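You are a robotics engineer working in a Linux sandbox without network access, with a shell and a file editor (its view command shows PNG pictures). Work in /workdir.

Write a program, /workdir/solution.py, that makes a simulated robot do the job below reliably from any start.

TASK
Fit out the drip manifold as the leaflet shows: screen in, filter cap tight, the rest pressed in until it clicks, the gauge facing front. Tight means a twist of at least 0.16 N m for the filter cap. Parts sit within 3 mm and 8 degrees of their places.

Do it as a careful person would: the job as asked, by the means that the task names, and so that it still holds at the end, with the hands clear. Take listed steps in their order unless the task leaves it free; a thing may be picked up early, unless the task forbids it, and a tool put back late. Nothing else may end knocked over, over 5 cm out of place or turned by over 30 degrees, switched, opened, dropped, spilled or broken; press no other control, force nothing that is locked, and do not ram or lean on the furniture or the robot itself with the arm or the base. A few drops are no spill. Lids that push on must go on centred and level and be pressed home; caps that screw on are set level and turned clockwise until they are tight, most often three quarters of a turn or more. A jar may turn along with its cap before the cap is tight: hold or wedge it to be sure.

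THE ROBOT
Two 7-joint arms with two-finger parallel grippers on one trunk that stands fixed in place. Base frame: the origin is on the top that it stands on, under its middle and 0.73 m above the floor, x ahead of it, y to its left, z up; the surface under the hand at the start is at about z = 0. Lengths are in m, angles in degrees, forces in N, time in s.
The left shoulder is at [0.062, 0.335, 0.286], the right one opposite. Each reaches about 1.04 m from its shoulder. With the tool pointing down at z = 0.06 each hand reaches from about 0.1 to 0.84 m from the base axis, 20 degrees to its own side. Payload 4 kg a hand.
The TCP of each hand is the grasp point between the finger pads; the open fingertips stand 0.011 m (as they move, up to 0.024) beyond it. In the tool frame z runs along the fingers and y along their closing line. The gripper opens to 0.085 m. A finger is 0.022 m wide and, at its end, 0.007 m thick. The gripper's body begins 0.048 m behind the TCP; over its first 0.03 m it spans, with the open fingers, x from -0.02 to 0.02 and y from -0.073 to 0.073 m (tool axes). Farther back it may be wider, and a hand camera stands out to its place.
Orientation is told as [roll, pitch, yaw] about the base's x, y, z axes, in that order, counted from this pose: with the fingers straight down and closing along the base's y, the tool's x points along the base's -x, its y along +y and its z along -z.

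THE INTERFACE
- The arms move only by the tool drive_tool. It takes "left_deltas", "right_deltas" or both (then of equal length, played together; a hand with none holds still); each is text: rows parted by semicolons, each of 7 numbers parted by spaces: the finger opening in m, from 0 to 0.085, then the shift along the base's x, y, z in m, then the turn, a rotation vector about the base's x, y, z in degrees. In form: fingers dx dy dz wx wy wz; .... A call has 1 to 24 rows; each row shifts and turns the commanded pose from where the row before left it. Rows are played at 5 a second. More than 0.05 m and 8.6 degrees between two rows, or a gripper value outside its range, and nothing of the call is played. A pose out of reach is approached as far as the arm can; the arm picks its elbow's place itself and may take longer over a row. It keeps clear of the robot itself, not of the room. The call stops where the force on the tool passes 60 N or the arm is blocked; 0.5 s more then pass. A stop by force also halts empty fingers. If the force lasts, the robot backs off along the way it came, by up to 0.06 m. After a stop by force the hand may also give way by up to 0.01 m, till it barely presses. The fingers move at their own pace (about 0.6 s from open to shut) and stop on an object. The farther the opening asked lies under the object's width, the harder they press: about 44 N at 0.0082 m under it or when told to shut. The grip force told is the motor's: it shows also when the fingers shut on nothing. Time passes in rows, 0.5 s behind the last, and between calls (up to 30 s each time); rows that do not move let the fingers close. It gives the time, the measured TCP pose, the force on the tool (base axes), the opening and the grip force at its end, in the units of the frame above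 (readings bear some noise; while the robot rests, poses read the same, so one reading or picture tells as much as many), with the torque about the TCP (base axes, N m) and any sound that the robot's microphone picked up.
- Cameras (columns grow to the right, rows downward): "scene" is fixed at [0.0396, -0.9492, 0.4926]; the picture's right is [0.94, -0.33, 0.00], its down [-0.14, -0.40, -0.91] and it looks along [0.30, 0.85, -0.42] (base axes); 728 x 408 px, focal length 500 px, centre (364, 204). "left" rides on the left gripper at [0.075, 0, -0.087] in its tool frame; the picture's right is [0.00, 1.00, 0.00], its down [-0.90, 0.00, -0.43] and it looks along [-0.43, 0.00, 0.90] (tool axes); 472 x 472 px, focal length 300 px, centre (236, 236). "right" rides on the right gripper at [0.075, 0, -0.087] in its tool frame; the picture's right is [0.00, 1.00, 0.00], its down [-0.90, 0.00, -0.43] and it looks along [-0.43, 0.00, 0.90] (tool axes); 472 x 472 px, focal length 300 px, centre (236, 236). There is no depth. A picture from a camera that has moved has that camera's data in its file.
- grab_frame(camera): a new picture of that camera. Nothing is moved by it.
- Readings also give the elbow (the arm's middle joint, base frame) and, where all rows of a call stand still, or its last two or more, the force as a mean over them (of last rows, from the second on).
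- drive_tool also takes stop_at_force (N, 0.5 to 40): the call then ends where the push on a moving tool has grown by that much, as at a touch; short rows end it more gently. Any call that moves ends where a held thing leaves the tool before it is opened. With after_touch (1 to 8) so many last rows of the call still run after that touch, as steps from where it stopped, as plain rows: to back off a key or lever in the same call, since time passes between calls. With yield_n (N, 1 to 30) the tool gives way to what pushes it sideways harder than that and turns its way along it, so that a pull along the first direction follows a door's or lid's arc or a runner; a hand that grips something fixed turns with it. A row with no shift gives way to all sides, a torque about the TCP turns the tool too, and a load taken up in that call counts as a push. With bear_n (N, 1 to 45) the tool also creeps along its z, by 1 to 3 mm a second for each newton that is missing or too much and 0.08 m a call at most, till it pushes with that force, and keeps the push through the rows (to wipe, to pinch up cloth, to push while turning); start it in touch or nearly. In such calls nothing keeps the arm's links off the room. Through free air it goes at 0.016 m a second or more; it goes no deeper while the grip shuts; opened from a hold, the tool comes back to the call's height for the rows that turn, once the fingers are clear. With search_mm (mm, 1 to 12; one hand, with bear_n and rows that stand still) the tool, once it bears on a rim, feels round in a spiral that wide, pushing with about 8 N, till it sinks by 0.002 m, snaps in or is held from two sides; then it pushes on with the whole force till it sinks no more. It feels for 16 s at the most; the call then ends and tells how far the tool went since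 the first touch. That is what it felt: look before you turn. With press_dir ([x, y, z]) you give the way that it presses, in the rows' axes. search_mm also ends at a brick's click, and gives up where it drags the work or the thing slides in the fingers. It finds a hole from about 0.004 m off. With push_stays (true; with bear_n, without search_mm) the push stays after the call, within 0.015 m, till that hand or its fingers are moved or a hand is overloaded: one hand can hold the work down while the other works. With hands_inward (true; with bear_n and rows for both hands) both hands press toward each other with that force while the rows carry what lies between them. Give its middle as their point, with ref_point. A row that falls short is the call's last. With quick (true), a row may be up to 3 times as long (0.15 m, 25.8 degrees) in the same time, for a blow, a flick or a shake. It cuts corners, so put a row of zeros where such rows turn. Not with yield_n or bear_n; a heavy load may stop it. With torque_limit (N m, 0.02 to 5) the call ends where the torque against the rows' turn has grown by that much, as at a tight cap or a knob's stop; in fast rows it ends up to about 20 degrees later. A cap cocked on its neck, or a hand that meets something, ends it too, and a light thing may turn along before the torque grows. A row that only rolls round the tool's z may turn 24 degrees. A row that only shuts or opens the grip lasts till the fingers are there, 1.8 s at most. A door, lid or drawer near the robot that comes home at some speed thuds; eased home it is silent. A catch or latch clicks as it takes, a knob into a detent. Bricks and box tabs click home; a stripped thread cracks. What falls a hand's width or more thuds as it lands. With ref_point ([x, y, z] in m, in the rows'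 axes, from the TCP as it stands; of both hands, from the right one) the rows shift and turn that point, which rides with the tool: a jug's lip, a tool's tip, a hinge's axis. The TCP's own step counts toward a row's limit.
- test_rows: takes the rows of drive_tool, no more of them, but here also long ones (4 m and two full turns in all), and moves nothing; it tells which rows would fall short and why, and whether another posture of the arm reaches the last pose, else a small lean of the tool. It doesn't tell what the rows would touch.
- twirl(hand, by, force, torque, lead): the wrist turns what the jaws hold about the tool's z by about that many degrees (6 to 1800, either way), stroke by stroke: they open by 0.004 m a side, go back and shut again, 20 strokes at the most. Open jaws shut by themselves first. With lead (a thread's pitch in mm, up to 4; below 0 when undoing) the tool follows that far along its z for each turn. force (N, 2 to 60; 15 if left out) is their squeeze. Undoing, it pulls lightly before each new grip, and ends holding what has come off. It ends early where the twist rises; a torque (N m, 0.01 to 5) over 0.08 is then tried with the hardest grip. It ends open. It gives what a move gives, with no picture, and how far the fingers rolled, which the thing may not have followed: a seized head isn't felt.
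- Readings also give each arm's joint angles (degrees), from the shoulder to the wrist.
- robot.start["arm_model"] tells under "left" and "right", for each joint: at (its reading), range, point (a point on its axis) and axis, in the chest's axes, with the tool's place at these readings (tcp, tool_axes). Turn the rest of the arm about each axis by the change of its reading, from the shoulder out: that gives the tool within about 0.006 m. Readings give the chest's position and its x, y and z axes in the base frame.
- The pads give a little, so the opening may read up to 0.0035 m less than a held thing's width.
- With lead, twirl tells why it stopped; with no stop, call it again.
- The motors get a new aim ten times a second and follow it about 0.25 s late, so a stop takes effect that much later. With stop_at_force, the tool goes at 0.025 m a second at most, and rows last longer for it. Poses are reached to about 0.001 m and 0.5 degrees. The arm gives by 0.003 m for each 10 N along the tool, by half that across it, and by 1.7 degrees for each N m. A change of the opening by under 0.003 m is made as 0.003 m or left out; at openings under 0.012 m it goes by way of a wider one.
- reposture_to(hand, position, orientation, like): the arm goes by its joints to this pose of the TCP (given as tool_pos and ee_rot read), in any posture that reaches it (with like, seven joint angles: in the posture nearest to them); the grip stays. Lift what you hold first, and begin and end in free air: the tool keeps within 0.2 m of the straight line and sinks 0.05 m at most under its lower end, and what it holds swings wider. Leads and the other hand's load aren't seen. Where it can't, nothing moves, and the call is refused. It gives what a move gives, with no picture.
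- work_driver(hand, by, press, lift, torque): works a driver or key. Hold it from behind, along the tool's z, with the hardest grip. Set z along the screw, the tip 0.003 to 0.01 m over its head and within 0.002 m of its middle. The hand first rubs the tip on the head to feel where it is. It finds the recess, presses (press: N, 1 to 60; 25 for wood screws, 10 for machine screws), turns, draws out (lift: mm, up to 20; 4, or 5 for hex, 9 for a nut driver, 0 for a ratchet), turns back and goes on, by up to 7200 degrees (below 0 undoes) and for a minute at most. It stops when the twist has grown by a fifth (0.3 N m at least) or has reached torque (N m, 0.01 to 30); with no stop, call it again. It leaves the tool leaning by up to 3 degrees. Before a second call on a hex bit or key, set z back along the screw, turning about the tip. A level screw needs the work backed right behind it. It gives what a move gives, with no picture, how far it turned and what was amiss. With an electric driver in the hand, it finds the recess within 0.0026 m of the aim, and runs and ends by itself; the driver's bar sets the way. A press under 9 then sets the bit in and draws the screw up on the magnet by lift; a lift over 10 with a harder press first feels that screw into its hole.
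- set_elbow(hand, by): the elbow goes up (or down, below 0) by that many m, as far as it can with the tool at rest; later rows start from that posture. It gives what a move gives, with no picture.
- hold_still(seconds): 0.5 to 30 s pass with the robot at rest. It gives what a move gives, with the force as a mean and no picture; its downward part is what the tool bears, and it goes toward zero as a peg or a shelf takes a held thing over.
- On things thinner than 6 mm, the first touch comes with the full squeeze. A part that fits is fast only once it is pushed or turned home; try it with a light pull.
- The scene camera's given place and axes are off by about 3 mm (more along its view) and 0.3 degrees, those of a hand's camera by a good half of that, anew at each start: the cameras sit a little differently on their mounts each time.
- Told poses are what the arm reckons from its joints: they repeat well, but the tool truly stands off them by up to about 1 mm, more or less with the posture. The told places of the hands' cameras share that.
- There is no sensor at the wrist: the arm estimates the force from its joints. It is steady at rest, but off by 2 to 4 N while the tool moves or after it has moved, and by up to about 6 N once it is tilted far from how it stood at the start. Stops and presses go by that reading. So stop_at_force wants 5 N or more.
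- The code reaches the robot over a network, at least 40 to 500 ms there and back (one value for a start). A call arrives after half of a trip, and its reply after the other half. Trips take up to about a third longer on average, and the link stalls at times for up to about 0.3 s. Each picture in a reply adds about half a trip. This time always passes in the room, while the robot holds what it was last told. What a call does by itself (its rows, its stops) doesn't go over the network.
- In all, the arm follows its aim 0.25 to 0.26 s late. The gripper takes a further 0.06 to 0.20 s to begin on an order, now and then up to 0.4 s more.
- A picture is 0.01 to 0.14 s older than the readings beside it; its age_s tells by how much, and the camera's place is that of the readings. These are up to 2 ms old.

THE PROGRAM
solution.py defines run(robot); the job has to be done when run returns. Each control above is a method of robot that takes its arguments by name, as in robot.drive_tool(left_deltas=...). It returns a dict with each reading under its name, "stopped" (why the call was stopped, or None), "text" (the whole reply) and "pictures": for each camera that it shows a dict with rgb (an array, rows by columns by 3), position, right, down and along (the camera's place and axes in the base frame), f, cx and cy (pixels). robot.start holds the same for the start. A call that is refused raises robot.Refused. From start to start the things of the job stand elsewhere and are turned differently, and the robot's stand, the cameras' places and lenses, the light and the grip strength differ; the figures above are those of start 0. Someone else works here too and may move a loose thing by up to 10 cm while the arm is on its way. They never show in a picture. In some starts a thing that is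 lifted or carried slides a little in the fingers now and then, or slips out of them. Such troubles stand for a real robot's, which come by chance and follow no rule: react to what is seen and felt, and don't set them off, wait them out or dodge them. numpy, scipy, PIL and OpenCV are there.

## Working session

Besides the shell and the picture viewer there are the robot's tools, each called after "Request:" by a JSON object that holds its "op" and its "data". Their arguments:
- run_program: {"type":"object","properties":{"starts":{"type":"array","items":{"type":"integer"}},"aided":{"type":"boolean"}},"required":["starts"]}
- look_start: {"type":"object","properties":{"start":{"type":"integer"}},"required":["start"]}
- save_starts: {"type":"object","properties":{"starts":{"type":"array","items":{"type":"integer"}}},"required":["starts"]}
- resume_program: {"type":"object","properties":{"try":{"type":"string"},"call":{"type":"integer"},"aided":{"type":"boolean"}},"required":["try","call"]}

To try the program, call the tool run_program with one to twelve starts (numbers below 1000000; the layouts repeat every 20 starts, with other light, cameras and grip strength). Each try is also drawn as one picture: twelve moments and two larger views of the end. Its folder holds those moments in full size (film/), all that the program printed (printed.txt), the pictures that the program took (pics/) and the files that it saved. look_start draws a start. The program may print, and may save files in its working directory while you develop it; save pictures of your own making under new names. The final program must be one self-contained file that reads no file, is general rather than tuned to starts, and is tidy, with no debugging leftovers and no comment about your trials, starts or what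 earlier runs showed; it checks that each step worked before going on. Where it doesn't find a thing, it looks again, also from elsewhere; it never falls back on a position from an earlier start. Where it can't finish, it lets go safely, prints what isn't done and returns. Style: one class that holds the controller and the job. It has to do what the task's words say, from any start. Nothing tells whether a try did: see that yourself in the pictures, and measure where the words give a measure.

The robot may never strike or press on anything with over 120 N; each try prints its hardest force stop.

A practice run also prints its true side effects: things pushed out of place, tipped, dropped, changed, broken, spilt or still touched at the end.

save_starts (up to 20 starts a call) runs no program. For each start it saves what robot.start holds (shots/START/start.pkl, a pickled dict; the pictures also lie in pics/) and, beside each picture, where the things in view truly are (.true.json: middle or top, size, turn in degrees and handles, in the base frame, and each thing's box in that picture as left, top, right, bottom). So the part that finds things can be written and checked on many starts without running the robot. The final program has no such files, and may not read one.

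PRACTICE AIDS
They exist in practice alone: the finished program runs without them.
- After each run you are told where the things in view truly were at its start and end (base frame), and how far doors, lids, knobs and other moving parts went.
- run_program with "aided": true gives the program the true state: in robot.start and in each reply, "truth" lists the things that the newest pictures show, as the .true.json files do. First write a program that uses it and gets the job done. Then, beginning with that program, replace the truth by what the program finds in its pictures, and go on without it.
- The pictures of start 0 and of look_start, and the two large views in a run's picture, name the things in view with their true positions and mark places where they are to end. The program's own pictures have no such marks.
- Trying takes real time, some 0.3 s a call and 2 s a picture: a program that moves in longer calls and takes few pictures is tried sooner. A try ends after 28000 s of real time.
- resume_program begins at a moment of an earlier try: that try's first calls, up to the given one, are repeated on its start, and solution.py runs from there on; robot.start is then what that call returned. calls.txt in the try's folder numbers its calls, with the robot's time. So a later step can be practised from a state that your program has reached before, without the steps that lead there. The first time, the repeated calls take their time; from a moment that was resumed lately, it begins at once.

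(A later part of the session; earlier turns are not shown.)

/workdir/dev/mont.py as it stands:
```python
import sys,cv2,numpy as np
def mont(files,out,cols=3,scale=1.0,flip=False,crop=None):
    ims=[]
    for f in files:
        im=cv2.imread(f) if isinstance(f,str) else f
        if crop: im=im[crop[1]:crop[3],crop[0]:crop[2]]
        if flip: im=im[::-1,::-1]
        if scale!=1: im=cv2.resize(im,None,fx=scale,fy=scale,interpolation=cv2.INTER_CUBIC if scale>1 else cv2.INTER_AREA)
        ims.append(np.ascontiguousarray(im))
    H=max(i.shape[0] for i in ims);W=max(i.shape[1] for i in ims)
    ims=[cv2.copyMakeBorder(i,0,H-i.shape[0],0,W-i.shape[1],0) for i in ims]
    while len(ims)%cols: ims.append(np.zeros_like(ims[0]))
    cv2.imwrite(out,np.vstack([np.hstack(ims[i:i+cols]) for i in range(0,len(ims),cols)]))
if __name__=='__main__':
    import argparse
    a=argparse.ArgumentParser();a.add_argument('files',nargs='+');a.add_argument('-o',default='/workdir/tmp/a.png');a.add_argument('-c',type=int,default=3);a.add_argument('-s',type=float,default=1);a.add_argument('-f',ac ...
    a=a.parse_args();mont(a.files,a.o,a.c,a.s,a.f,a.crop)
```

```bash
cd /workdir; sed -n 300,600p dev/src/f_job.py; cat dev/dbg.py dev/lg.sh dev/dv.py
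```

```text
        if len(poses):
            efforts = np.array([self.effort(hand, poses) + self.effort(hand, shifted(poses, 60 * UP)) for hand in SIDE]) / 2
            efforts += 1.5 * (1 + poses[:, 2, 2]) + 6 * abs(poses[:, 2, 1])
            for width in np.unique(all_grasps.widths[grasp]):
                some = (all_grasps.widths[grasp] == width) & (efforts.min(0) < np.inf)
                efforts[:, some] += crowding(maps, gripper_skin(width, PLAY), poses[some])
            for h, effort in enumerate(efforts):
                order = np.argsort(-effort)
                costs[h, owner[variant[order]], grasp[order]] = effort[order]
                best[h, owner[variant[order]], grasp[order]] = poses[order]
        return costs, best

    def free_placements(self, kind, near, rests, maps):
        """Ways to put a part down on clear patches of the mat near a point, each with its drawback."""
        taken = cv2.distanceTransform((abs(maps[0][0] - MAT_TOP - GAPS[0][2]) < .5).astype('u1'), cv2.DIST_L2, 5)
        spots = self.board[:2, 3] + list(product(range(-140, 141, 20), range(-400, 401, 20)))
        room = taken[tuple((spots - MAP_CORNER).astype(int).T)] - np.linalg.norm(kind.points, axis=1).max()
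        from_shoulder = np.min([np.linalg.norm(spots - at[:2], axis=1) for at in SHOULDER.values()], axis=0)
        merit = np.minimum(room, 55) + np.minimum(from_shoulder, 330) / 5 - np.linalg.norm(spots - near[:2], axis=1) / 10
        chosen = []
        for i in np.argsort(-merit):
            if room[i] > 15 and len(chosen) < 4 and all(np.linalg.norm(spots[i] - spots[j]) > 70 for j in chosen):
                chosen.append(i)
        return (np.repeat(merit[chosen[0]] - merit[chosen], len(rests)) / 40,
                np.array([frame(rest, (*spots[i], MAT_TOP + height)) for i in chosen for rest, height in rests]))

    def round_seat(self, place, without=None):
        """The obstacles round a place on the manifold, without what the part is to be fitted to."""
        spot = carry(self.manifold, np.array([(*place, PORT_TOP)]))[0]
        return [s for s in self.obstacles(without) if np.linalg.norm((s.points.mean(0) - spot)[:2]) > 3]

    def plan(self, thing, place, quick=False):
        """The hand and grasp to take a part with, and the tool's pose at its seat or at a spot for a new grasp."""
        name, options = thing.name, grasps(thing.name)
        maps, seat = relief(self.obstacles(thing)), self.manifold @ seat_pose(name, place)
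        pick, pick_poses = self.grasp_costs(name, [thing.pose], options.costs < np.inf, maps)
        pick = pick + options.costs + [[[.7 * (hand != self.hand)]] for hand in SIDE]
        final, final_poses = self.grasp_costs(name, [seat], options.fits, relief(self.round_seat(place, thing)))
        total, targets, seats = pick + final, final_poses, True
        if quick and total.min() > 4:
            total = pick + 4
        elif total.min() > 4 and pick.min() < np.inf:
            drawback, placements = self.free_placements(KINDS[name], thing.pose[:3, 3], ways_to_put_down(KINDS[name]), maps)
            there, there_poses = self.grasp_costs(name, placements, (pick < pick.min() + 3).any((0, 1)) | ~options.skew, maps)
            take = there + options.costs + [[[.5 * (hand != pick.min((1, 2)).argmin())]] for hand in (0, 1)]
            onward = drawback + 1 + (take + final).min((0, 2))
            onward = np.minimum(onward, drawback + 1 + (take + (there + onward[:, None]).min(1, keepdims=True)).min((0, 2)))
            tipped = np.array([abs(placement[2, :3] @ thing.pose[2, :3]) < .7 for placement in placements])
            detour = pick + there + onward[:, None] + np.where(tipped[:, None] & options.skew, np.inf, 0)
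            if detour.min() < total.min():
                total, targets, seats = detour, there_poses, False
        h, p, g = np.unravel_index(total.argmin(), total.shape)
        return Bag(hand=list(SIDE)[h], cost=total[h, p, g], pick=pick_poses[h, 0, g], target=targets[h, p, g], seats=seats,
                   grasp=options.poses[g], width=options.widths[g], skew=options.skew[g])

    # ---- handling

    def ample_opening(self, width, pose, solids):
        """The widest opening, a little over a part's width, that there is room for."""
        maps = relief(solids)
        plays = [play for play in (13, 10, 7) if crowding(maps, gripper_skin(width, play + 2), pose[None])[0] < np.inf]
        return min(width + max(plays, default=PLAY), OPEN)

    def approach(self, thing, views, place):
        """Brings the open fingers over a part and looks once more. Gives the plan, with its pick brought up to date."""
        kind = KINDS[thing.name]
        for _ in range(3):
            plan, before = self.plan(thing, place), thing.pose
            if plan.cost == np.inf:
                raise RuntimeError(f'the {thing.name} cannot be grasped where it is')
            self.use(plan.hand)
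            self.opening[self.hand] = self.ample_opening(plan.width, plan.pick, self.obstacles(thing))
            self.travel(shifted(plan.pick, 42 * UP))
            views = views + [self.picture()]
            thing.pose, support = settle(kind, before, views, self.supports())
            if support[-1] < .35:
                self.failed.append(plan.pick)
                break
            swing = (np.degrees(np.cross(before[:3, 2], thing.pose[:3, 2])) if kind.round
                     else turn_vector(thing.pose[:3, :3] @ before[:3, :3].T))
            shift = thing.pose[:3, 3] - before[:3, 3]
            if np.linalg.norm(swing) < 6 and np.linalg.norm(shift) < 3:
                plan.pick = frame(turn(swing * UP), before[:3, 3] + shift * (1, 1, 0)) @ shifted(plan.pick, -before[:3, 3])
                return plan
        raise RuntimeError(f'the {thing.name} is no longer where it was')

    def pick(self, thing, plan):
        self.move(shifted(plan.pick, 28 * UP))
        if self.lower(plan.pick, 9) and not close(self.tool(), plan.pick, 2, 2):
            self.failed.append(plan.pick)
            raise RuntimeError(f'the fingers met something beside the {thing.name}')
        self.fingers(4 if plan.skew else plan.width - (12 if plan.seats and thing.name not in ('screen', 'cap') else 6))
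        if self.grip() < 4 or not (11 if plan.skew else plan.width - 5) < self.width() < plan.width + 2.5:
            self.failed.append(plan.pick)
            self.fingers(max(self.width(), plan.width) + PLAY)
            raise RuntimeError(f'the {thing.name} was not gripped as planned')
        self.loose = [other for other in self.loose if other is not thing]
        self.held = Bag(name=thing.name, grasp=plan.grasp, found=plan.pick @ np.linalg.inv(plan.grasp))
        self.lift(30, 12)

    def release(self, solids):
        width, self.held = round(self.width()) + 1, None
        self.fingers(self.ample_opening(width, self.tool(), solids))

    def put_down(self, target):
        """Sets the held part down loose and lifts the hand off it."""
        name, grasp = self.held.name, self.held.grasp
        self.travel(shifted(target, 15 * UP))
        self.lower(target)
        self.release(self.obstacles())
        self.loose.append(Bag(name=name, pose=levelled(KINDS[name], self.tool() @ np.linalg.inv(grasp))))
        self.lift(45, 15)

    def lay_aside(self):
        """Puts the held part down on a clear patch, the same way up as it was found."""
        kind, found, maps = KINDS[self.held.name], self.held.found, relief(self.obstacles())
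        rests = [(about(UP, yaw) @ found[:3, :3], -(kind.points @ found[2, :3]).min()) for yaw in np.arange(0, 360, 30.)]
        drawback, placements = self.free_placements(kind, found[:3, 3], rests, maps)
        poses = placements @ self.held.grasp
        tight = crowding(maps, gripper_skin(round(self.width()), PLAY), shifted(poses, UP))
        self.put_down(self.easiest(poses, drawback + self.effort(self.hand, poses) + tight))

    def line_up(self, name, target):
        """Holds the part over its seat and sees how both lie. Gives the tool's pose for the seated part."""
        kind = KINDS[name]
        self.travel(shifted(target, (kind.entry - kind.seat + 12) * UP))
        view, tool = self.picture(), self.tool()
        expected = tool @ np.linalg.inv(self.held.grasp)
        pose, support = fit_held(kind, expected, tool[:3, 1], view)
        if not support > .35 or not close(pose, expected, 4.5, 7.5):
            raise RuntimeError(f'the {name} has shifted in the fingers')
        view.free *= ~grown(paint(kind.solids, pose, view), 3)
        seat = (target @ np.linalg.inv(self.held.grasp))[:3, 3]
        shift = carry(self.sight_manifold(view) @ np.linalg.inv(self.manifold), seat[None])[0] - seat
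        sight = unit(seat - view.eye)
        return shifted(target, shift - .75 * (shift @ sight) * sight - .7 * (pose - expected)[:3, 3])

    def push(self, force, rows=6, **options):
        self.play(np.zeros((rows, 6)), bear_n=force, press_dir=[0, 0, -1], **options)

    def insert(self, name, target):
        """Feeds the held part into its seat, feeling for it if need be, and presses it till it clicks."""
        def above():
            return self.tool()[2, 3] - target[2, 3]

        depth, self.clicked = KINDS[name].entry - KINDS[name].seat, False
        self.move(shifted(target, (depth + 3.5) * UP))
        if not self.move(shifted(target, (depth - 6) * UP), .8, stop_at_force=6):
            self.lower(shifted(target, -1.5 * UP))
        if above() > 4 and not self.clicked:
            self.push(10, 2, search_mm=4)
        if above() > 4 and not self.clicked:
            self.lower(shifted(self.tool(), -(above() + 1) * UP))
        if not -4 < above() < 5 and not self.clicked:
            raise RuntimeError(f'the {name} did not go in')
        for share in (.65, .9):
            if name != 'screen' and not self.clicked:
                self.push(share * self.grip())

    def twirl(self, by, **options):
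        text = self.call('twirl', hand=self.hand, by=by, force=20, lead=3 * np.sign(by), **options)['text']
        self.opening[self.hand] = min(self.width() - 6 * (self.grip() > 4), OPEN)
        return text

    def screw_on(self, target):
        """Sets the held cap on its neck and turns it till it is tight; takes it off again if it sticks halfway."""
        depth, cap = KINDS['cap'].entry - KINDS['cap'].seat, self.held
        self.move(shifted(target, (depth + 7) * UP))
        self.move(target, 1, stop_at_force=6)
        if self.tool()[2, 3] - target[2, 3] > depth + 3.5:
            raise RuntimeError('the cap did not settle on its neck')
        self.held = None
        tight = any('rose to the torque' in self.twirl(1200, torque=.27) for _ in range(4))
        if not tight or self.tool()[2, 3] - target[2, 3] > 4.5:
            self.twirl(-1500)
            if self.grip() > 4:
                self.held = cap
            raise RuntimeError('the cap did not come tight at its seat')

    def stands_on_seat(self, name, place):
        """Whether the hand's camera shows the part upright at its place, and the manifold's pose in that view."""
        kind, view = KINDS[name], self.picture()
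        manifold = self.sight_manifold(view)
        pose, support, _ = fit(kind.solids, manifold @ seat_pose(name, place), [view], (.5, .5, 3, 2, 2, 3), (6, 4, 2),
                               wobble=0, step=1.5, hidden_by=placed(MANIFOLD, manifold))
        return support[0] > .4 and likeness([kind.key], pose, view)[0] > 0, manifold

    def press_home(self, name, place):
        """Presses a part that stands in its seat down with the fingertips, till it clicks."""
        opening = 3
        top = seat_pose(name, place)[:3, 3] + (KINDS[name].points[:, 2].max() + fingertip(opening)) * UP
        poses = self.manifold @ frame(about(UP, np.arange(0, 360, 90.)) @ DOWN, top)
        self.use(min(SIDE, key=lambda hand: self.effort(hand, poses).min() + (hand != self.hand)))
        target = self.easiest(poses, self.effort(self.hand, poses))
        self.opening[self.hand] = opening
        self.travel(shifted(target, 35 * UP))
        there, manifold = self.stands_on_seat(name, place)
        if not there:
            raise RuntimeError(f'the {name} does not stand in its seat')
        target = manifold @ np.linalg.inv(self.manifold) @ target
        self.move(shifted(target, 12 * UP))
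        self.move(shifted(target, -3 * UP), 1.5, stop_at_force=7)
        for force in (32, 45):
            if not self.clicked:
                self.push(force)
        if not self.clicked:
            self.move(shifted(self.tool(), -2.5 * UP), .5)
        self.lift(40)

    def fit_part(self, name, place):
        """One attempt at a step. Tells whether the part is fitted; else it has been laid out for a better grasp."""
        if self.manifold_lost:
            self.find_manifold_again()
        thing, views = self.locate(name, place)
        plan = self.approach(thing, views, place)
        self.pick(thing, plan)
        if not plan.seats:
            self.put_down(plan.target)
            return False
        target = self.line_up(name, plan.target)
        if name == 'cap':
            self.screw_on(target)
        else:
            self.insert(name, target)
            if KINDS[name].barbed and not self.clicked and name not in self.stiff:
                self.stiff.add(name)
                raise RuntimeError(f'the {name} did not click and may be beside its port')
            self.release(self.round_seat(place))
        self.lift(45, 15)
        if name == 'screen' and not self.stands_on_seat(name, place)[0]:
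            raise RuntimeError('the screen is not in its bowl')
        if name in ('screen', 'cap') or self.clicked:
            self.stiff.discard(name)
        else:
            self.press_home(name, place)
            if not self.clicked:
                print(f'The {name} at {place} stands in its seat and was pressed hard, but no click was heard.')
        return True

    def set_down_here(self):
        self.lower(shifted(self.tool(), -self.tool()[2, 3] * UP))
        self.release([])
        self.lift(80, 15)

    def recover(self):
        """Gets the hand clear of the work, and puts down what it holds."""
        for get_rid in (self.lay_aside, self.lay_aside, self.set_down_here):
            try:
                self.lift(np.clip(200 - self.tool()[2, 3], 0, 60), 15)
                return self.held and get_rid()
            except Exception as trouble:
                print(f'While recovering: {trouble}.')

    def persist(self, attempts, action, *arguments):
        """Repeats an action till it tells that it is done, recovering from each setback. Tells whether it got done."""
        for _ in range(attempts):
            try:
                if action(*arguments):
                    return True
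            except Exception as trouble:
                print(f'Setback: {trouble}.')
                self.recover()
        return False

    def do_step(self, name, place):
        covers_too_soon = name == 'cap' and not self.fitted
        if not covers_too_soon and self.persist(14, self.fit_part, name, place):
            self.fitted.append((name, place))

    def run(self):
        if self.persist(3, self.explore):
            for name, place in STEPS:
                self.do_step(name, place)
        self.recover()
        undone = [f'{name} at {place}' for name, place in STEPS if (name, place) not in self.fitted]
        print('Not done: ' + ', '.join(undone) if undone else 'The manifold is fitted out.')


def run(robot):
    ManifoldFitter(robot).run()


# ======== DEBUG ========
import pickle, time, traceback
np.set_printoptions(precision=1, suppress=True, linewidth=200)
NM = {'screen': 'filter screen', 'cap': 'filter cap', 'handle': 'valve handle', 'gauge': 'pressure gauge', 'stopper': 'black stopper'}
class Dbg(ManifoldFitter):
    n = 0; calls = 0; fit = []
    def log(s, *a):
        with open('log.txt', 'a') as f: print('%4d %5.0f' % (s.calls, s.state['t']), *a, file=f)
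    def call(s, control, **a):
        s.calls += 1
        r = super().call(control, **a); h = s.hand
        ex = [l[:150] for l in r['text'].split('\n') if l and not l.startswith(('left_', 'right_', 'chest', 't:', 'left joints', 'right joints', 'taken'))]
        o = {k: v for k, v in a.items() if not k.endswith('deltas') and k not in ('hand', 'press_dir')}
        if control != 'grab_frame' and (ex or o):
            s.log('     ', control[:5], h[0], o, 'p', s.tool()[:3, 3], 'F', r[h + '_wrist_force'], 'w %.1f g %.0f' % (s.width(), r[h + '_grip_force']), ex)
        if s.board is not None and s.state['left_elbow'][1] * 1000 > s.board[1, 3] + 520: s.log('  ELBOW', s.state['left_elbow'])
        return r
    def true(s, name, near):
        l = [t for t in s.state.get('truth', []) if t['name'] == NM.get(name, name + ' dripper')]
        if not l: return ''
        t = min(l, key=lambda t: np.linalg.norm(np.array(t['centre']) * 1000 - near))
        return 'TRUE-est %s tilt %s' % (np.array(t['centre']) * 1000 - near, t['tilt'])
    def picture(s):
        v = super().picture(); s.n += 1
        d = dict(vars(v)); d.pop('tones'); d['image'] = v.image.astype('f2'); d['free'] = v.free.astype('u1')
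        pickle.dump(dict(view=d, tool=s.tool(), truth=s.state.get('truth'), world=s.world()), open('v%03d.pkl' % s.n, 'wb'))
        cv2.imwrite('v%03d.png' % s.n, v.image[:, :, ::-1].clip(0, 255).astype('u1'))
        return v
    def world(s):
        return dict(opening=s.opening, gains=s.gains, lens=s.lens, board=s.board, manifold=s.manifold, hand=s.hand, held=s.held, fitted=s.fitted,
                    failed=s.failed, stiff=s.stiff, loose=[Bag(name=t.name, pose=t.pose) for t in s.loose])
    def travel(s, target):
        try: super().travel(target)
        except RuntimeError as e:
            s.log('  travel failed', e, 'to', target[:3, 3], 'gap', np.array(gap(s.tool(), target)), 'q', np.round(s.state[s.hand + '_joint angles']), 'want', postures(s.hand, target).round().tolist()); raise
    def explore(s):
        super().explore(); s.log('board', s.board[:2, 3], 'man', s.manifold[:3, 3], Rotation.from_matrix(s.manifold[:3, :3]).as_euler('xyz', degrees=True), s.lens); return True
    def note(s, views, middle=None):
        f = super().note(views, middle)
        s.log('  v%d note' % s.n, *['%s%s' % (t.name[:3], t.pose[:3, 3].round().astype(int)) for t in f]); return f
    def plan(s, thing, place, quick=False):
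        t0 = time.process_time(); p = super().plan(thing, place, quick)
        lean = lambda p: round(np.degrees(np.arccos(min(1, -p[2, 2]))))
        if not quick: s.log('  plan', thing.name, thing.pose[:3, 3], 'axis', (thing.pose[:3, 2] * 10).round(), 't%.2f e%.2f' % (thing.tone, thing.edge), s.true(thing.name, thing.pose[:3, 3]), '|', p.hand, 'cost %.1f' % p.cost, 'w', p.width, 'skew' * bool(p.skew), 'lean', lean(p.pick), lean(p.target), 'seats' if p.seats else p.target[:3, 3], '%.1fs' % (time.process_time() - t0))
        return p
    def pick(s, thing, plan):
        super().pick(thing, plan); s.log('  v%d picked w %.1f g %.0f' % (s.n, s.width(), s.grip()), 'q', np.round(s.state[s.hand + '_joint angles']))
    def line_up(s, name, target):
        try: t = super().line_up(name, target); c = (t - target)[:3, 3]
        except RuntimeError: c = None; raise
        finally:
            if s.held and s.fit:
                P = s.tool() @ np.linalg.inv(s.held.grasp); (pose, sup), s.fit[:] = s.fit[0], []
                s.log('  v%d line' % s.n, 'fit', (pose - P)[:3, 3], '%.0fdeg s%.2f' % (gap(pose, P)[1], sup), s.true(name, P[:3, 3]), 'corr', c, 'z %.1f' % target[2, 3], 'q', np.round(s.state[s.hand + '_joint angles']))
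        return t
    def stands_on_seat(s, name, place):
        r = super().stands_on_seat(name, place); s.log('  v%d stands' % s.n, r[0], s.true(name, (s.manifold @ seat_pose(name, place))[:3, 3])); return r
    def recover(s):
        tb = traceback.format_exc().strip().split('\n'); s.log('  SETBACK', tb[-1] if 'RuntimeError' in tb[-1] or len(tb) < 2 else tb[-8:]); super().recover()
    def do_step(s, name, place):
        s.log('STEP', name, place); pickle.dump(s.world(), open('w%d.pkl' % s.calls, 'wb'))
        super().do_step(name, place)
_fh = fit_held
def fit_held(*a):
    Dbg.fit[:] = [_fh(*a)]; return Dbg.fit[0]
def run(robot):
    d = Dbg(robot)
    if RESUME:
        vars(d).update(pickle.loads(bytes.fromhex(RESUME)))
        for name, place in STEPS[:STOP]:
            if (name, place) not in d.fitted: d.do_step(name, place)
    else:
        if STOP: Dbg.do_step = (lambda f: lambda s, n, p: f(s, n, p) if STEPS.index((n, p)) < STOP else None)(Dbg.do_step)
        d.run()
    d.log('END')
RESUME = ''
STOP = None
#!/bin/bash
# lg.sh RUN FROMCALL TOCALL [extra grep -v]
awk -v a=${2:-0} -v b=${3:-99999} '$1>=a && $1<=b' /workdir/runs/$1/log.txt | grep -v "note\|set_e\|stop_at_force': 9.*\[\]$\|stop_at_force': 7.* g \(19\|20\) \[\]$" | grep -v "${4:-ZZZ}" | sed -E "s/\"?'?stopped in row ([0-9]+) \([a-z]* hand\): the force on the tool changed by as much as was asked[^]]*/TOUCH/; s/; the commanded pose[^]]*//; s/stop_at_force/saf/; s/ +/ /g; s/\[ /[/g; s/ q \[.*//; s/'//g; s/drive //" | cut -c1-200
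import sys; sys.path.insert(0,'/workdir/dev')
from sol import *
import pickle,glob,time,os
from mont import mont
np.set_printoptions(precision=2,suppress=True,linewidth=200)
def tool_of(st,h): return frame(Rotation.from_euler('xyz',st[h+'_ee_rot'],degrees=True).as_matrix()@DOWN,np.array(st[h+'_tool_pos'])*1000)
def mkview(f,gain=None,h=None):
    d=pickle.load(open(f,'rb')); p=d['pic']; st=d['st']
    h=h or min(SIDE,key=lambda h:np.linalg.norm(np.array(st[h+'_tool_pos'])-p['position']))
    v=Bag(hand=h,raw=p['rgb'],image=p['rgb'].astype('f4'),eye=np.array(p['position'])*1000,axes=Rotation.from_matrix([p['right'],p['down'],p['along']]).as_matrix(),focal=p['f'],centre=np.array([p['cx'],p['cy']])-.5,st=st,name=os.path.basename(f)[:-4],tool=tool_of(st,h))
    fi,li,bo=gripper(min(85,st[h+'_width']*1000)); v.mask=paint(fi+li+bo[:1],v.tool,v)>0
    free=~grown(v.mask,6); free[:4]=free[-4:]=False; free[:,:4]=free[:,-4:]=False; v.free=free.astype('f4')
    return v
def balance(V):
    for h in SIDE:
        W=[v for v in V if v.hand==h]
        if not W: continue
        g=next(x for x in (white_balance(v.raw) for v in sorted(W,key=lambda v:v.name not in ('s_right1','s_left1'))) if x is not None)
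        for v in V:
            if v.hand==h: v.image=(v.raw*g).astype('f4'); v.tones=tone_maps(v.image); v.gain=g
def show(v,items,Z=1.5,crop=None,gamma=1):
    im=cv2.resize((255*(v.image[:,:,::-1].clip(0,255)/255)**gamma).astype('u1'),None,fx=Z,fy=Z,interpolation=cv2.INTER_CUBIC); U=[]
    for solids,pose in items:
        P=outline(placed(solids,pose),v,1.5)[0]
        if len(P):
            u=(project(v,P)+.5)*Z-.5; U.append(u)
            for x in u: cv2.circle(im,tuple(np.round(x).astype(int)),0,(255,0,255),-1)
    if crop and U:
        c=np.vstack(U); c=(c.min(0)+c.max(0))/2; im=cv2.getRectSubPix(im,(crop,crop),tuple(map(float,c)))
    return im
def truth(V): 
    T={}
    for v in V:
        for t in v.st.get('truth',[]): T[(t['name'],tuple(t['centre']))]=t
    return list(T.values())
def ld(run,n):
    d=pickle.load(open(f'/workdir/runs/{run}/v{n:03d}.pkl','rb')); v=Bag(**d['view']); v.image=v.image.astype('f4'); v.free=v.free.astype('f4'); v.tones=tone_maps(v.image); v.tool=d['tool']; v.truth=d['truth']; v.world=Bag(**d['world']); return v
def fitter(v):
    F=ManifoldFitter.__new__(ManifoldFitter); vars(F).update(vars(v.world)); return F
```

```bash
cd /workdir; ls runs/017_start5 | head -30; dev/lg.sh 017_start5 0 99999 "saf: 6.*\[\]$" | cut -c1-190 | head -150
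```

```text
calls.txt
film
film.png
log.txt
pics
printed.txt
solution.py
v001.pkl
v001.png
v002.pkl
v002.png
v003.pkl
v003.png
v004.pkl
v004.png
v005.pkl
v005.png
v006.pkl
v006.png
v007.pkl
v007.png
v008.pkl
v008.png
v009.pkl
v009.png
v010.pkl
v010.png
v011.pkl
v011.png
v012.pkl
 2 20 repos r {position: [np.float64(0.45), np.float64(-0.33), np.float64(0.3)], orientation: [0, 0, 0], like: [np.float64(0.0), np.float64(12.099786579616127), 0, np.float64(94.131042676565
 26 68 board [375.6 -68.1] man [324.8 -70.2 0.5] [-0.1 0.1 -90. ] {left: array([-1.2, -0.1, 3.3, 0.1, -0.1, -0. ]), right: array([-0.8, 0.8, -0.1, -0.1, -0.1, -0.1])}
 26 68 STEP screen (-78, 0)
 31 76 plan screen [394.9 279.8 40.2] axis [0. -0. 10.] t0.97 e0.81 TRUE-est [0.1 0.2 -0.2] tilt 0 | left cost 0.0 w 30 lean 0 0 seats 0.4s
 37 90 v12 picked w 30.4 g 30
 39 93 v13 line fit [-0.4 0.2 0.3] 0deg s0.91 TRUE-est [-0.3 1.1 -0.9] tilt 0 corr [0.5 -0.5 -0.4] z 103.1
 41 98 l {saf: 6} p [324.8 6.9 143.5] F [-2.0, -0.1, 2.2] w 30.4 g 30 []
 42 102 l {saf: 7} p [324.8 6.7 102.6] F [-2.3, -0.3, 5.2] w 29.6 g 23 []
 45 105 v14 stands True TRUE-est [0.1 -0.7 -0.6] tilt 0
 45 105 STEP cap (-78, 0)
 49 111 plan cap [267.8 280.9 25.5] axis [0. -0. 10.] t0.89 e0.95 TRUE-est [0.2 0.1 -0.5] tilt 0 | left cost 1.5 w 52 lean 25 25 [476.3 269.1 43.2] 1.3s
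 56 127 v17 picked w 51.7 g 24
 58 131 l {saf: 7} p [475.5 268.6 43.7] F [-0.8, 0.2, 3.5] w 51.7 g 23 []
 64 140 plan cap [474.5 271.7 25.4] axis [-0. -0. 10.] t0.87 e0.89 TRUE-est [0.5 0.3 -0.4] tilt 0 | left cost 0.0 w 52 lean 0 0 seats 0.3s
 70 152 v20 picked w 51.7 g 24
 72 155 v21 line fit [-0.3 1.1 0.9] 3deg s0.74 TRUE-est [0.4 0.9 -1.6] tilt 0 corr [0.2 -1.2 -0.8] z 99.0
 74 159 l {saf: 6} p [325.3 7.3 107.2] F [-1.5, -0.3, 1.5] w 51.2 g 23 [TOUCH]
 75 223 twirl l {by: 1200, force: 20, lead: np.int64(3), torque: 0.27} p [325.3 7.3 101.7] F [-2.6, -0.8, -1.4] w 64.0 g 0 [fingers rolled: 940.0, strokes: 6]
 76 249 twirl l {by: 1200, force: 20, lead: np.int64(3), torque: 0.27} p [325.2 7.7 101.3] F [-1.1, -0.4, -1.1] w 64.0 g 0 [fingers rolled: 119.0, strokes: 3, stopped: the twist at the wrist
 77 250 STEP handle (-140, 0)
 82 261 plan handle [171.5 293.3 7.5] axis [7. 7. 0.] t0.94 e0.84 TRUE-est [1.5 -0.3 0.5] tilt 90 | left cost 5.8 w 20 lean 38 38 [299.8 284.5 36.1] 1.2s
 89 274 v24 picked w 19.9 g 30
 91 278 l {saf: 7} p [299.6 284.1 36.6] F [-1.2, -0.9, 1.5] w 19.9 g 30 []
 97 286 plan handle [294.6 291.5 16.5] axis [9. 5. -0.] t0.96 e0.85 TRUE-est [1.4 -0.5 0.5] tilt 90 | left cost 3.4 w 52 lean 45 45 [483.7 126. 33.5] 1.5s
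 103 300 v27 picked w 52.1 g 30
 105 308 l {saf: 7} p [483.7 125.3 35.9] F [-1.5, -0.1, 1.9] w 52.1 g 30 [TOUCH]
 113 318 plan handle [474.4 109.3 19. ] axis [-0. -0. 10.] t0.93 e0.95 TRUE-est [-0.4 -0.3 0. ] tilt 0 | left cost 0.0 w 15 lean 0 0 seats 0.2s
 119 332 v30 picked w 14.7 g 39
 121 335 v31 line fit [0.7 0.4 0.3] 0deg s0.91 TRUE-est [0.4 0.8 -0.8] tilt 1 corr [-0.1 -0.4 -0.2] z 91.9
 123 340 l {saf: 6} p [324.7 69.8 96.8] F [0.9, -0.5, 3.3] w 14.7 g 39 []
 124 341 l {saf: 7} p [324.7 69.6 92. ] F [-0.9, 1.3, 6.9] w 14.7 g 39 []
 125 343 l {bear_n: 25.415000000000003} p [325.2 69.5 91. ] F [-2.5, 4.6, 25.5] w 14.7 g 39 [heard: snap]
 127 348 STEP gauge (-12, 0)
 131 354 plan gauge [373.1 238.7 18.3] axis [7. 7. 0.] t0.94 e0.77 TRUE-est [-0.1 -0.7 -0.3] tilt 90 | left cost 4.0 w 64 lean 0 0 [475.5 112. 29.9] 0.9s
 137 367 v34 picked w 64.0 g 30
 140 374 l {saf: 7} p [476. 112.1 30.1] F [-2.1, -1.9, -0.3] w 64.0 g 29 []
 149 395 plan gauge [476.6 111.7 18.1] axis [5. -9. -0.] t0.88 e0.85 TRUE-est [-0.6 0.3 -0.1] tilt 90 | right cost 2.1 w 42 lean 45 45 seats 0.3s
 152 404 SETBACK RuntimeError: the gauge is no longer where it was
 159 414 plan gauge [429.6 82.1 18.1] axis [5. -9. 0.] t0.90 e0.88 TRUE-est [-1.6 0.9 -0.1] tilt 90 | right cost 2.3 w 42 lean 38 52 seats 0.2s
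 166 427 v40 picked w 42.0 g 38
 168 432 v41 line fit [0.2 -1. -1.6] 1deg s0.71 TRUE-est [-1.3 -0.1 -1.9] tilt 0 corr [0.5 0.2 -0. ] z 106.0
 170 437 r {saf: 6} p [342.6 -57.8 112.2] F [-1.8, 0.6, 1.0] w 42.0 g 39 []
 171 438 r {saf: 7} p [342.4 -57.9 108.4] F [-1.0, 0.6, 1.1] w 42.0 g 39 [TOUCH]
 172 440 r {bear_n: 25.090000000000003} p [342.9 -58.1 107.8] F [-1.8, 0.7, 24.0] w 42.0 g 39 []
 173 442 r {bear_n: 35.28} p [343. -58. 106.5] F [-2.2, -3.1, 35.3] w 42.0 g 39 [heard: snap]
 175 447 STEP yellow (62, 35)
 184 471 plan yellow [166.2 -251.4 9.6] axis [-6. -8. 0.] t0.88 e0.96 TRUE-est [-0.2 0.4 -0.6] tilt 90 | left cost 3.1 w 19 lean 32 32 [474.1 -90.7 37.3] 0.7s
 190 483 v46 picked w 18.9 g 30
 193 493 l {saf: 7} p [474.4 -90.7 37.8] F [-3.0, -0.3, 3.5] w 18.9 g 30 []
 200 502 plan yellow [475.7 -88.5 18.6] axis [5. 9. 0.] t0.86 e0.94 TRUE-est [0.3 0.5 -0.6] tilt 90 | left cost 1.2 w 19 lean 38 52 seats 0.3s
 206 517 v49 picked w 18.9 g 39
 208 522 v50 line fit [0. -0.3 2. ] 0deg s0.97 TRUE-est [0.6 0.8 1.2] tilt 0 corr [0.2 -0.1 -1.3] z 84.9
 210 527 l {saf: 6} p [375.8 -123.8 89.3] F [-1.9, -0.4, -0.6] w 18.9 g 39 [TOUCH]
 211 545 l {bear_n: 10, search_mm: 4} p [375.4 -122.6 85.3] F [-2.7, -0.2, 5.9] w 18.9 g 39 [the left tool went since the first touch: [-0.0003, 0.0013, -0.0003]]
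 212 547 l {bear_n: 25.22} p [375.5 -122.8 83.6] F [-5.2, 5.5, 25.3] w 18.9 g 39 [heard: snap]
 214 550 STEP blue (100, 35)
 221 565 plan blue [386.8 -466.1 18.5] axis [-10. -0. 0.] t0.83 e0.86 TRUE-est [-0.8 0.1 -0.5] tilt 90 | right cost 3.4 w 19 lean 0 0 [455.6 -425.1 35.2] 0.8s
 227 579 v53 picked w 18.5 g 30
 229 584 r {saf: 7} p [454.8 -425.5 35.2] F [-0.4, 0.3, 3.4] w 18.5 g 30 []
 236 594 plan blue [455.8 -429.8 18.5] axis [0. -10. 0.] t0.74 e0.91 TRUE-est [-0.8 0.8 -0.5] tilt 90 | right cost 2.1 w 19 lean 38 52 seats 0.3s
 243 606 v56 picked w 18.9 g 38
 245 611 v57 line fit [0.3 0.2 -1.7] 0deg s0.65 TRUE-est [-0.8 1.6 -1.6] tilt 1 corr [0.3 -0.2 0. ] z 84.8
 247 616 r {saf: 6} p [374.2 -183.9 89. ] F [-0.3, -0.7, 1.0] w 18.9 g 38 []
 248 617 r {saf: 7} p [373.9 -184.1 87.9] F [-0.4, 0.7, 0.9] w 18.9 g 38 [TOUCH]
 249 619 r {bear_n: 24.57} p [374.2 -184.5 86.3] F [-0.1, -3.3, 25.4] w 18.9 g 39 [heard: snap]
 251 622 STEP green (138, 35)
 257 636 plan green [196.2 -185.3 10.9] axis [-10. 0. -2.] t0.91 e0.91 TRUE-est [-0.2 0.3 -0.9] tilt 100 | left cost 3.5 w 19 lean 4 15 [477.9 -32.2 37.2] 0.7s
 264 651 v60 picked w 18.9 g 30
 267 659 l {saf: 7} p [477.8 -32.5 38.1] F [-1.4, -0.7, 2.3] w 18.9 g 29 []
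 276 679 plan green [476.3 -29.3 18.5] axis [5. -9. 0.] t0.82 e0.94 TRUE-est [-0.3 0.3 -0.5] tilt 90 | right cost 1.5 w 19 lean 38 52 seats 0.3s
 283 693 v63 picked w 18.9 g 39
 285 698 v64 line fit [-0.2 -0.2 -0.5] 0deg s0.87 TRUE-est [0. -0. -1.] tilt 1 corr [0.6 0.1 -0.4] z 84.8
 287 703 r {saf: 6} p [373.2 -221.3 88.1] F [1.9, 3.0, 0.5] w 18.9 g 39 []
 288 705 r {saf: 7} p [373.2 -221.3 87.1] F [1.7, 1.5, 1.0] w 18.9 g 39 [TOUCH]
 289 707 r {bear_n: 25.480000000000004} p [373.4 -220.9 85.3] F [-0.2, -0.8, 24.7] w 18.9 g 39 [heard: snap]
 291 710 STEP stopper (176, 35)
 295 717 plan stopper [302.4 -421.2 17. ] axis [10. -2. -0.] t1.00 e0.89 TRUE-est [-0.4 0.2 -0. ] tilt 90 | right cost 2.9 w 16 lean 45 45 seats 0.3s
 301 728 v67 picked w 15.5 g 39
 303 733 v68 line fit [-0.1 -0.3 -0.1] 3deg s1.00 TRUE-est [-1. 0.7 -1.6] tilt 2 corr [0.9 -0.3 -0.2] z 88.1
 305 738 r {saf: 6} p [360.6 -264.9 91.4] F [1.6, -0.8, 0.9] w 15.5 g 39 []
 306 739 r {saf: 7} p [360.7 -265.3 90.3] F [1.0, 0.8, 2.2] w 15.5 g 38 [TOUCH]
 307 741 r {bear_n: 25.025000000000002} p [360.7 -265.2 89.4] F [0.3, -1.5, 24.6] w 15.5 g 39 []
 308 743 r {bear_n: 34.92} p [360.2 -265.1 86.1] F [-1.0, -3.1, 30.6] w 15.5 g 38 [heard: snap]
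 310 748 STEP blue (62, -35)
 318 766 plan blue [301.6 -325. 18.6] axis [-6. 8. -0.] t0.91 e0.85 TRUE-est [0.4 1. -0.6] tilt 90 | left cost 8.4 w 27 skew lean 0 0 [477.2 -173.9 35.8] 0.8s
 325 782 v72 picked w 22.9 g 39
 326 785 l {} p [436.6 -222.6 78.6] F [-0.6, -1.5, 0.0] w 3.6 g 0 [heard: thud, stopped in row 9 (left hand): the held thing left the tool]
 326 785 travel failed the blue slipped out of the fingers to [477.2 -173.9 50.8] gap [69.2 18.8]
 326 785 SETBACK RuntimeError: the blue slipped out of the fingers
 352 839 SETBACK RuntimeError: no loose blue is seen
 380 896 SETBACK RuntimeError: no loose blue is seen
 406 950 SETBACK RuntimeError: no loose blue is seen
 433 1005 SETBACK RuntimeError: no loose blue is seen
 461 1062 SETBACK RuntimeError: no loose blue is seen
 490 1120 SETBACK RuntimeError: no loose blue is seen
 518 1178 SETBACK RuntimeError: no loose blue is seen
 545 1231 SETBACK RuntimeError: no loose blue is seen
 575 1288 SETBACK RuntimeError: no loose blue is seen
 602 1342 SETBACK RuntimeError: no loose blue is seen
 630 1398 SETBACK RuntimeError: no loose blue is seen
 661 1459 SETBACK RuntimeError: no loose blue is seen
 689 1513 SETBACK RuntimeError: no loose blue is seen
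 690 1515 STEP green (100, -35)
 698 1529 plan green [385.5 -382.4 18.5] axis [-9. -5. 0.] t0.82 e0.90 TRUE-est [-0.5 0.4 -0.5] tilt 90 | right cost 5.0 w 22 skew lean 0 0 [453.9 -433.9 36. ] 0.7s
 704 1544 v205 picked w 18.9 g 39
 706 1550 r {saf: 7} p [454. -434.8 36.8] F [-1.2, 2.6, 0.4] w 18.9 g 39 []
 714 1567 plan green [455.9 -429.3 18.6] axis [3. 10. 0.] t0.93 e0.93 TRUE-est [0.1 1.3 -0.6] tilt 90 | left cost 1.7 w 19 lean 52 38 seats 0.3s
 721 1581 v208 picked w 18.9 g 39
 723 1586 v209 line fit [-0.4 -0.6 1.7] 1deg s0.92 TRUE-est [0.8 -0.2 1.2] tilt 0 corr [0.3 0.2 -1. ] z 89.3
 725 1590 l {saf: 6} p [305. -166. 92.] F [-1.6, -1.5, 0.6] w 18.9 g 39 []
 726 1592 l {saf: 7} p [304.9 -166.4 88.8] F [-4.4, 1.6, 3.0] w 18.9 g 39 []
 727 1594 l {bear_n: 25.480000000000004} p [305.2 -166.5 88.3] F [-6.3, 7.1, 25.6] w 18.9 g 39 []
 728 1596 l {bear_n: 34.74} p [304.9 -166.3 87.5] F [-6.8, 11.6, 34.1] w 18.9 g 39 [heard: snap]
 730 1599 STEP stopper (138, -35)
 734 1607 plan stopper [476.1 -344.8 17.1] axis [-10. 2. -0.] t0.97 e0.97 TRUE-est [-0.1 0.8 -0.1] tilt 90 | right cost 3.7 w 16 lean 0 0 [475.6 -340.6 34.9] 1.2s
 742 1629 v212 picked w 15.1 g 23
 744 1634 r {saf: 7} p [475.5 -340.3 34.6] F [-1.1, -0.3, 1.5] w 15.1 g 23 []
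 750 1642 plan stopper [476.2 -347.9 17. ] axis [0. 10. 0.] t0.90 e0.99 TRUE-est [-0.2 -0.1 0. ] tilt 90 | right cost 2.0 w 16 lean 38 52 seats 0.3s
 756 1653 v215 picked w 15.1 g 37
 758 1657 v216 line fit [0.3 0.1 0.5] 1deg s0.91 TRUE-est [-0.1 0.5 0.9] tilt 0 corr [0.4 -0.3 -1. ] z 85.9
 760 1662 r {saf: 6} p [295.1 -228.3 90.2] F [0.9, 0.9, 1.0] w 15.1 g 37 []
 761 1663 r {saf: 7} p [295. -227.8 86.4] F [1.4, 0.3, 1.2] w 15.1 g 37 [TOUCH]
 762 1665 r {bear_n: 24.115000000000002} p [295.4 -227.8 84.7] F [3.0, -1.5, 22.6] w 15.5 g 37 [heard: snap]
 764 1669 STEP yellow (176, -35)
 769 1676 plan yellow [540.6 -473.3 18.5] axis [8. -6. 0.] t0.88 e0.97 TRUE-est [-0.6 0.3 -0.5] tilt 91 | right cost 2.9 w 19 lean 0 0 [475.6 -425.1 35.2] 1.0s
 775 1688 v219 picked w 18.5 g 31
 777 1694 r {saf: 7} p [476.4 -424.9 35.1] F [-0.7, 1.0, 0.8] w 18.5 g 31 []
 784 1703 plan yellow [477. -430.4 18.5] axis [-0. 10. 0.] t0.81 e0.91 TRUE-est [-1. 1.4 -0.5] tilt 90 | right cost 1.9 w 19 lean 38 52 seats 0.3s
 790 1716 v222 picked w 18.9 g 38
 792 1720 v223 line fit [0.2 0.1 0.4] 0deg s0.72 TRUE-est [-0.4 -0.4 0.8] tilt 1 corr [0.2 -0.3 -1.2] z 84.8
 794 1725 r {saf: 6} p [295. -263.7 86.6] F [0.3, -1.2, 1.5] w 18.9 g 39 []
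 795 1726 r {saf: 7} p [295. -263.8 85.1] F [0.8, -1.9, 7.0] w 18.9 g 39 []
 796 1728 r {bear_n: 25.155} p [294.8 -264. 84.4] F [0.9, -4.8, 25.3] w 18.9 g 38 []
 797 1730 r {bear_n: 34.29} p [294.7 -264.5 83.2] F [0.9, -5.3, 35.9] w 18.9 g 38 [heard: snap]
 799 1734 SETBACK NoneType: None
 800 1736 END
```

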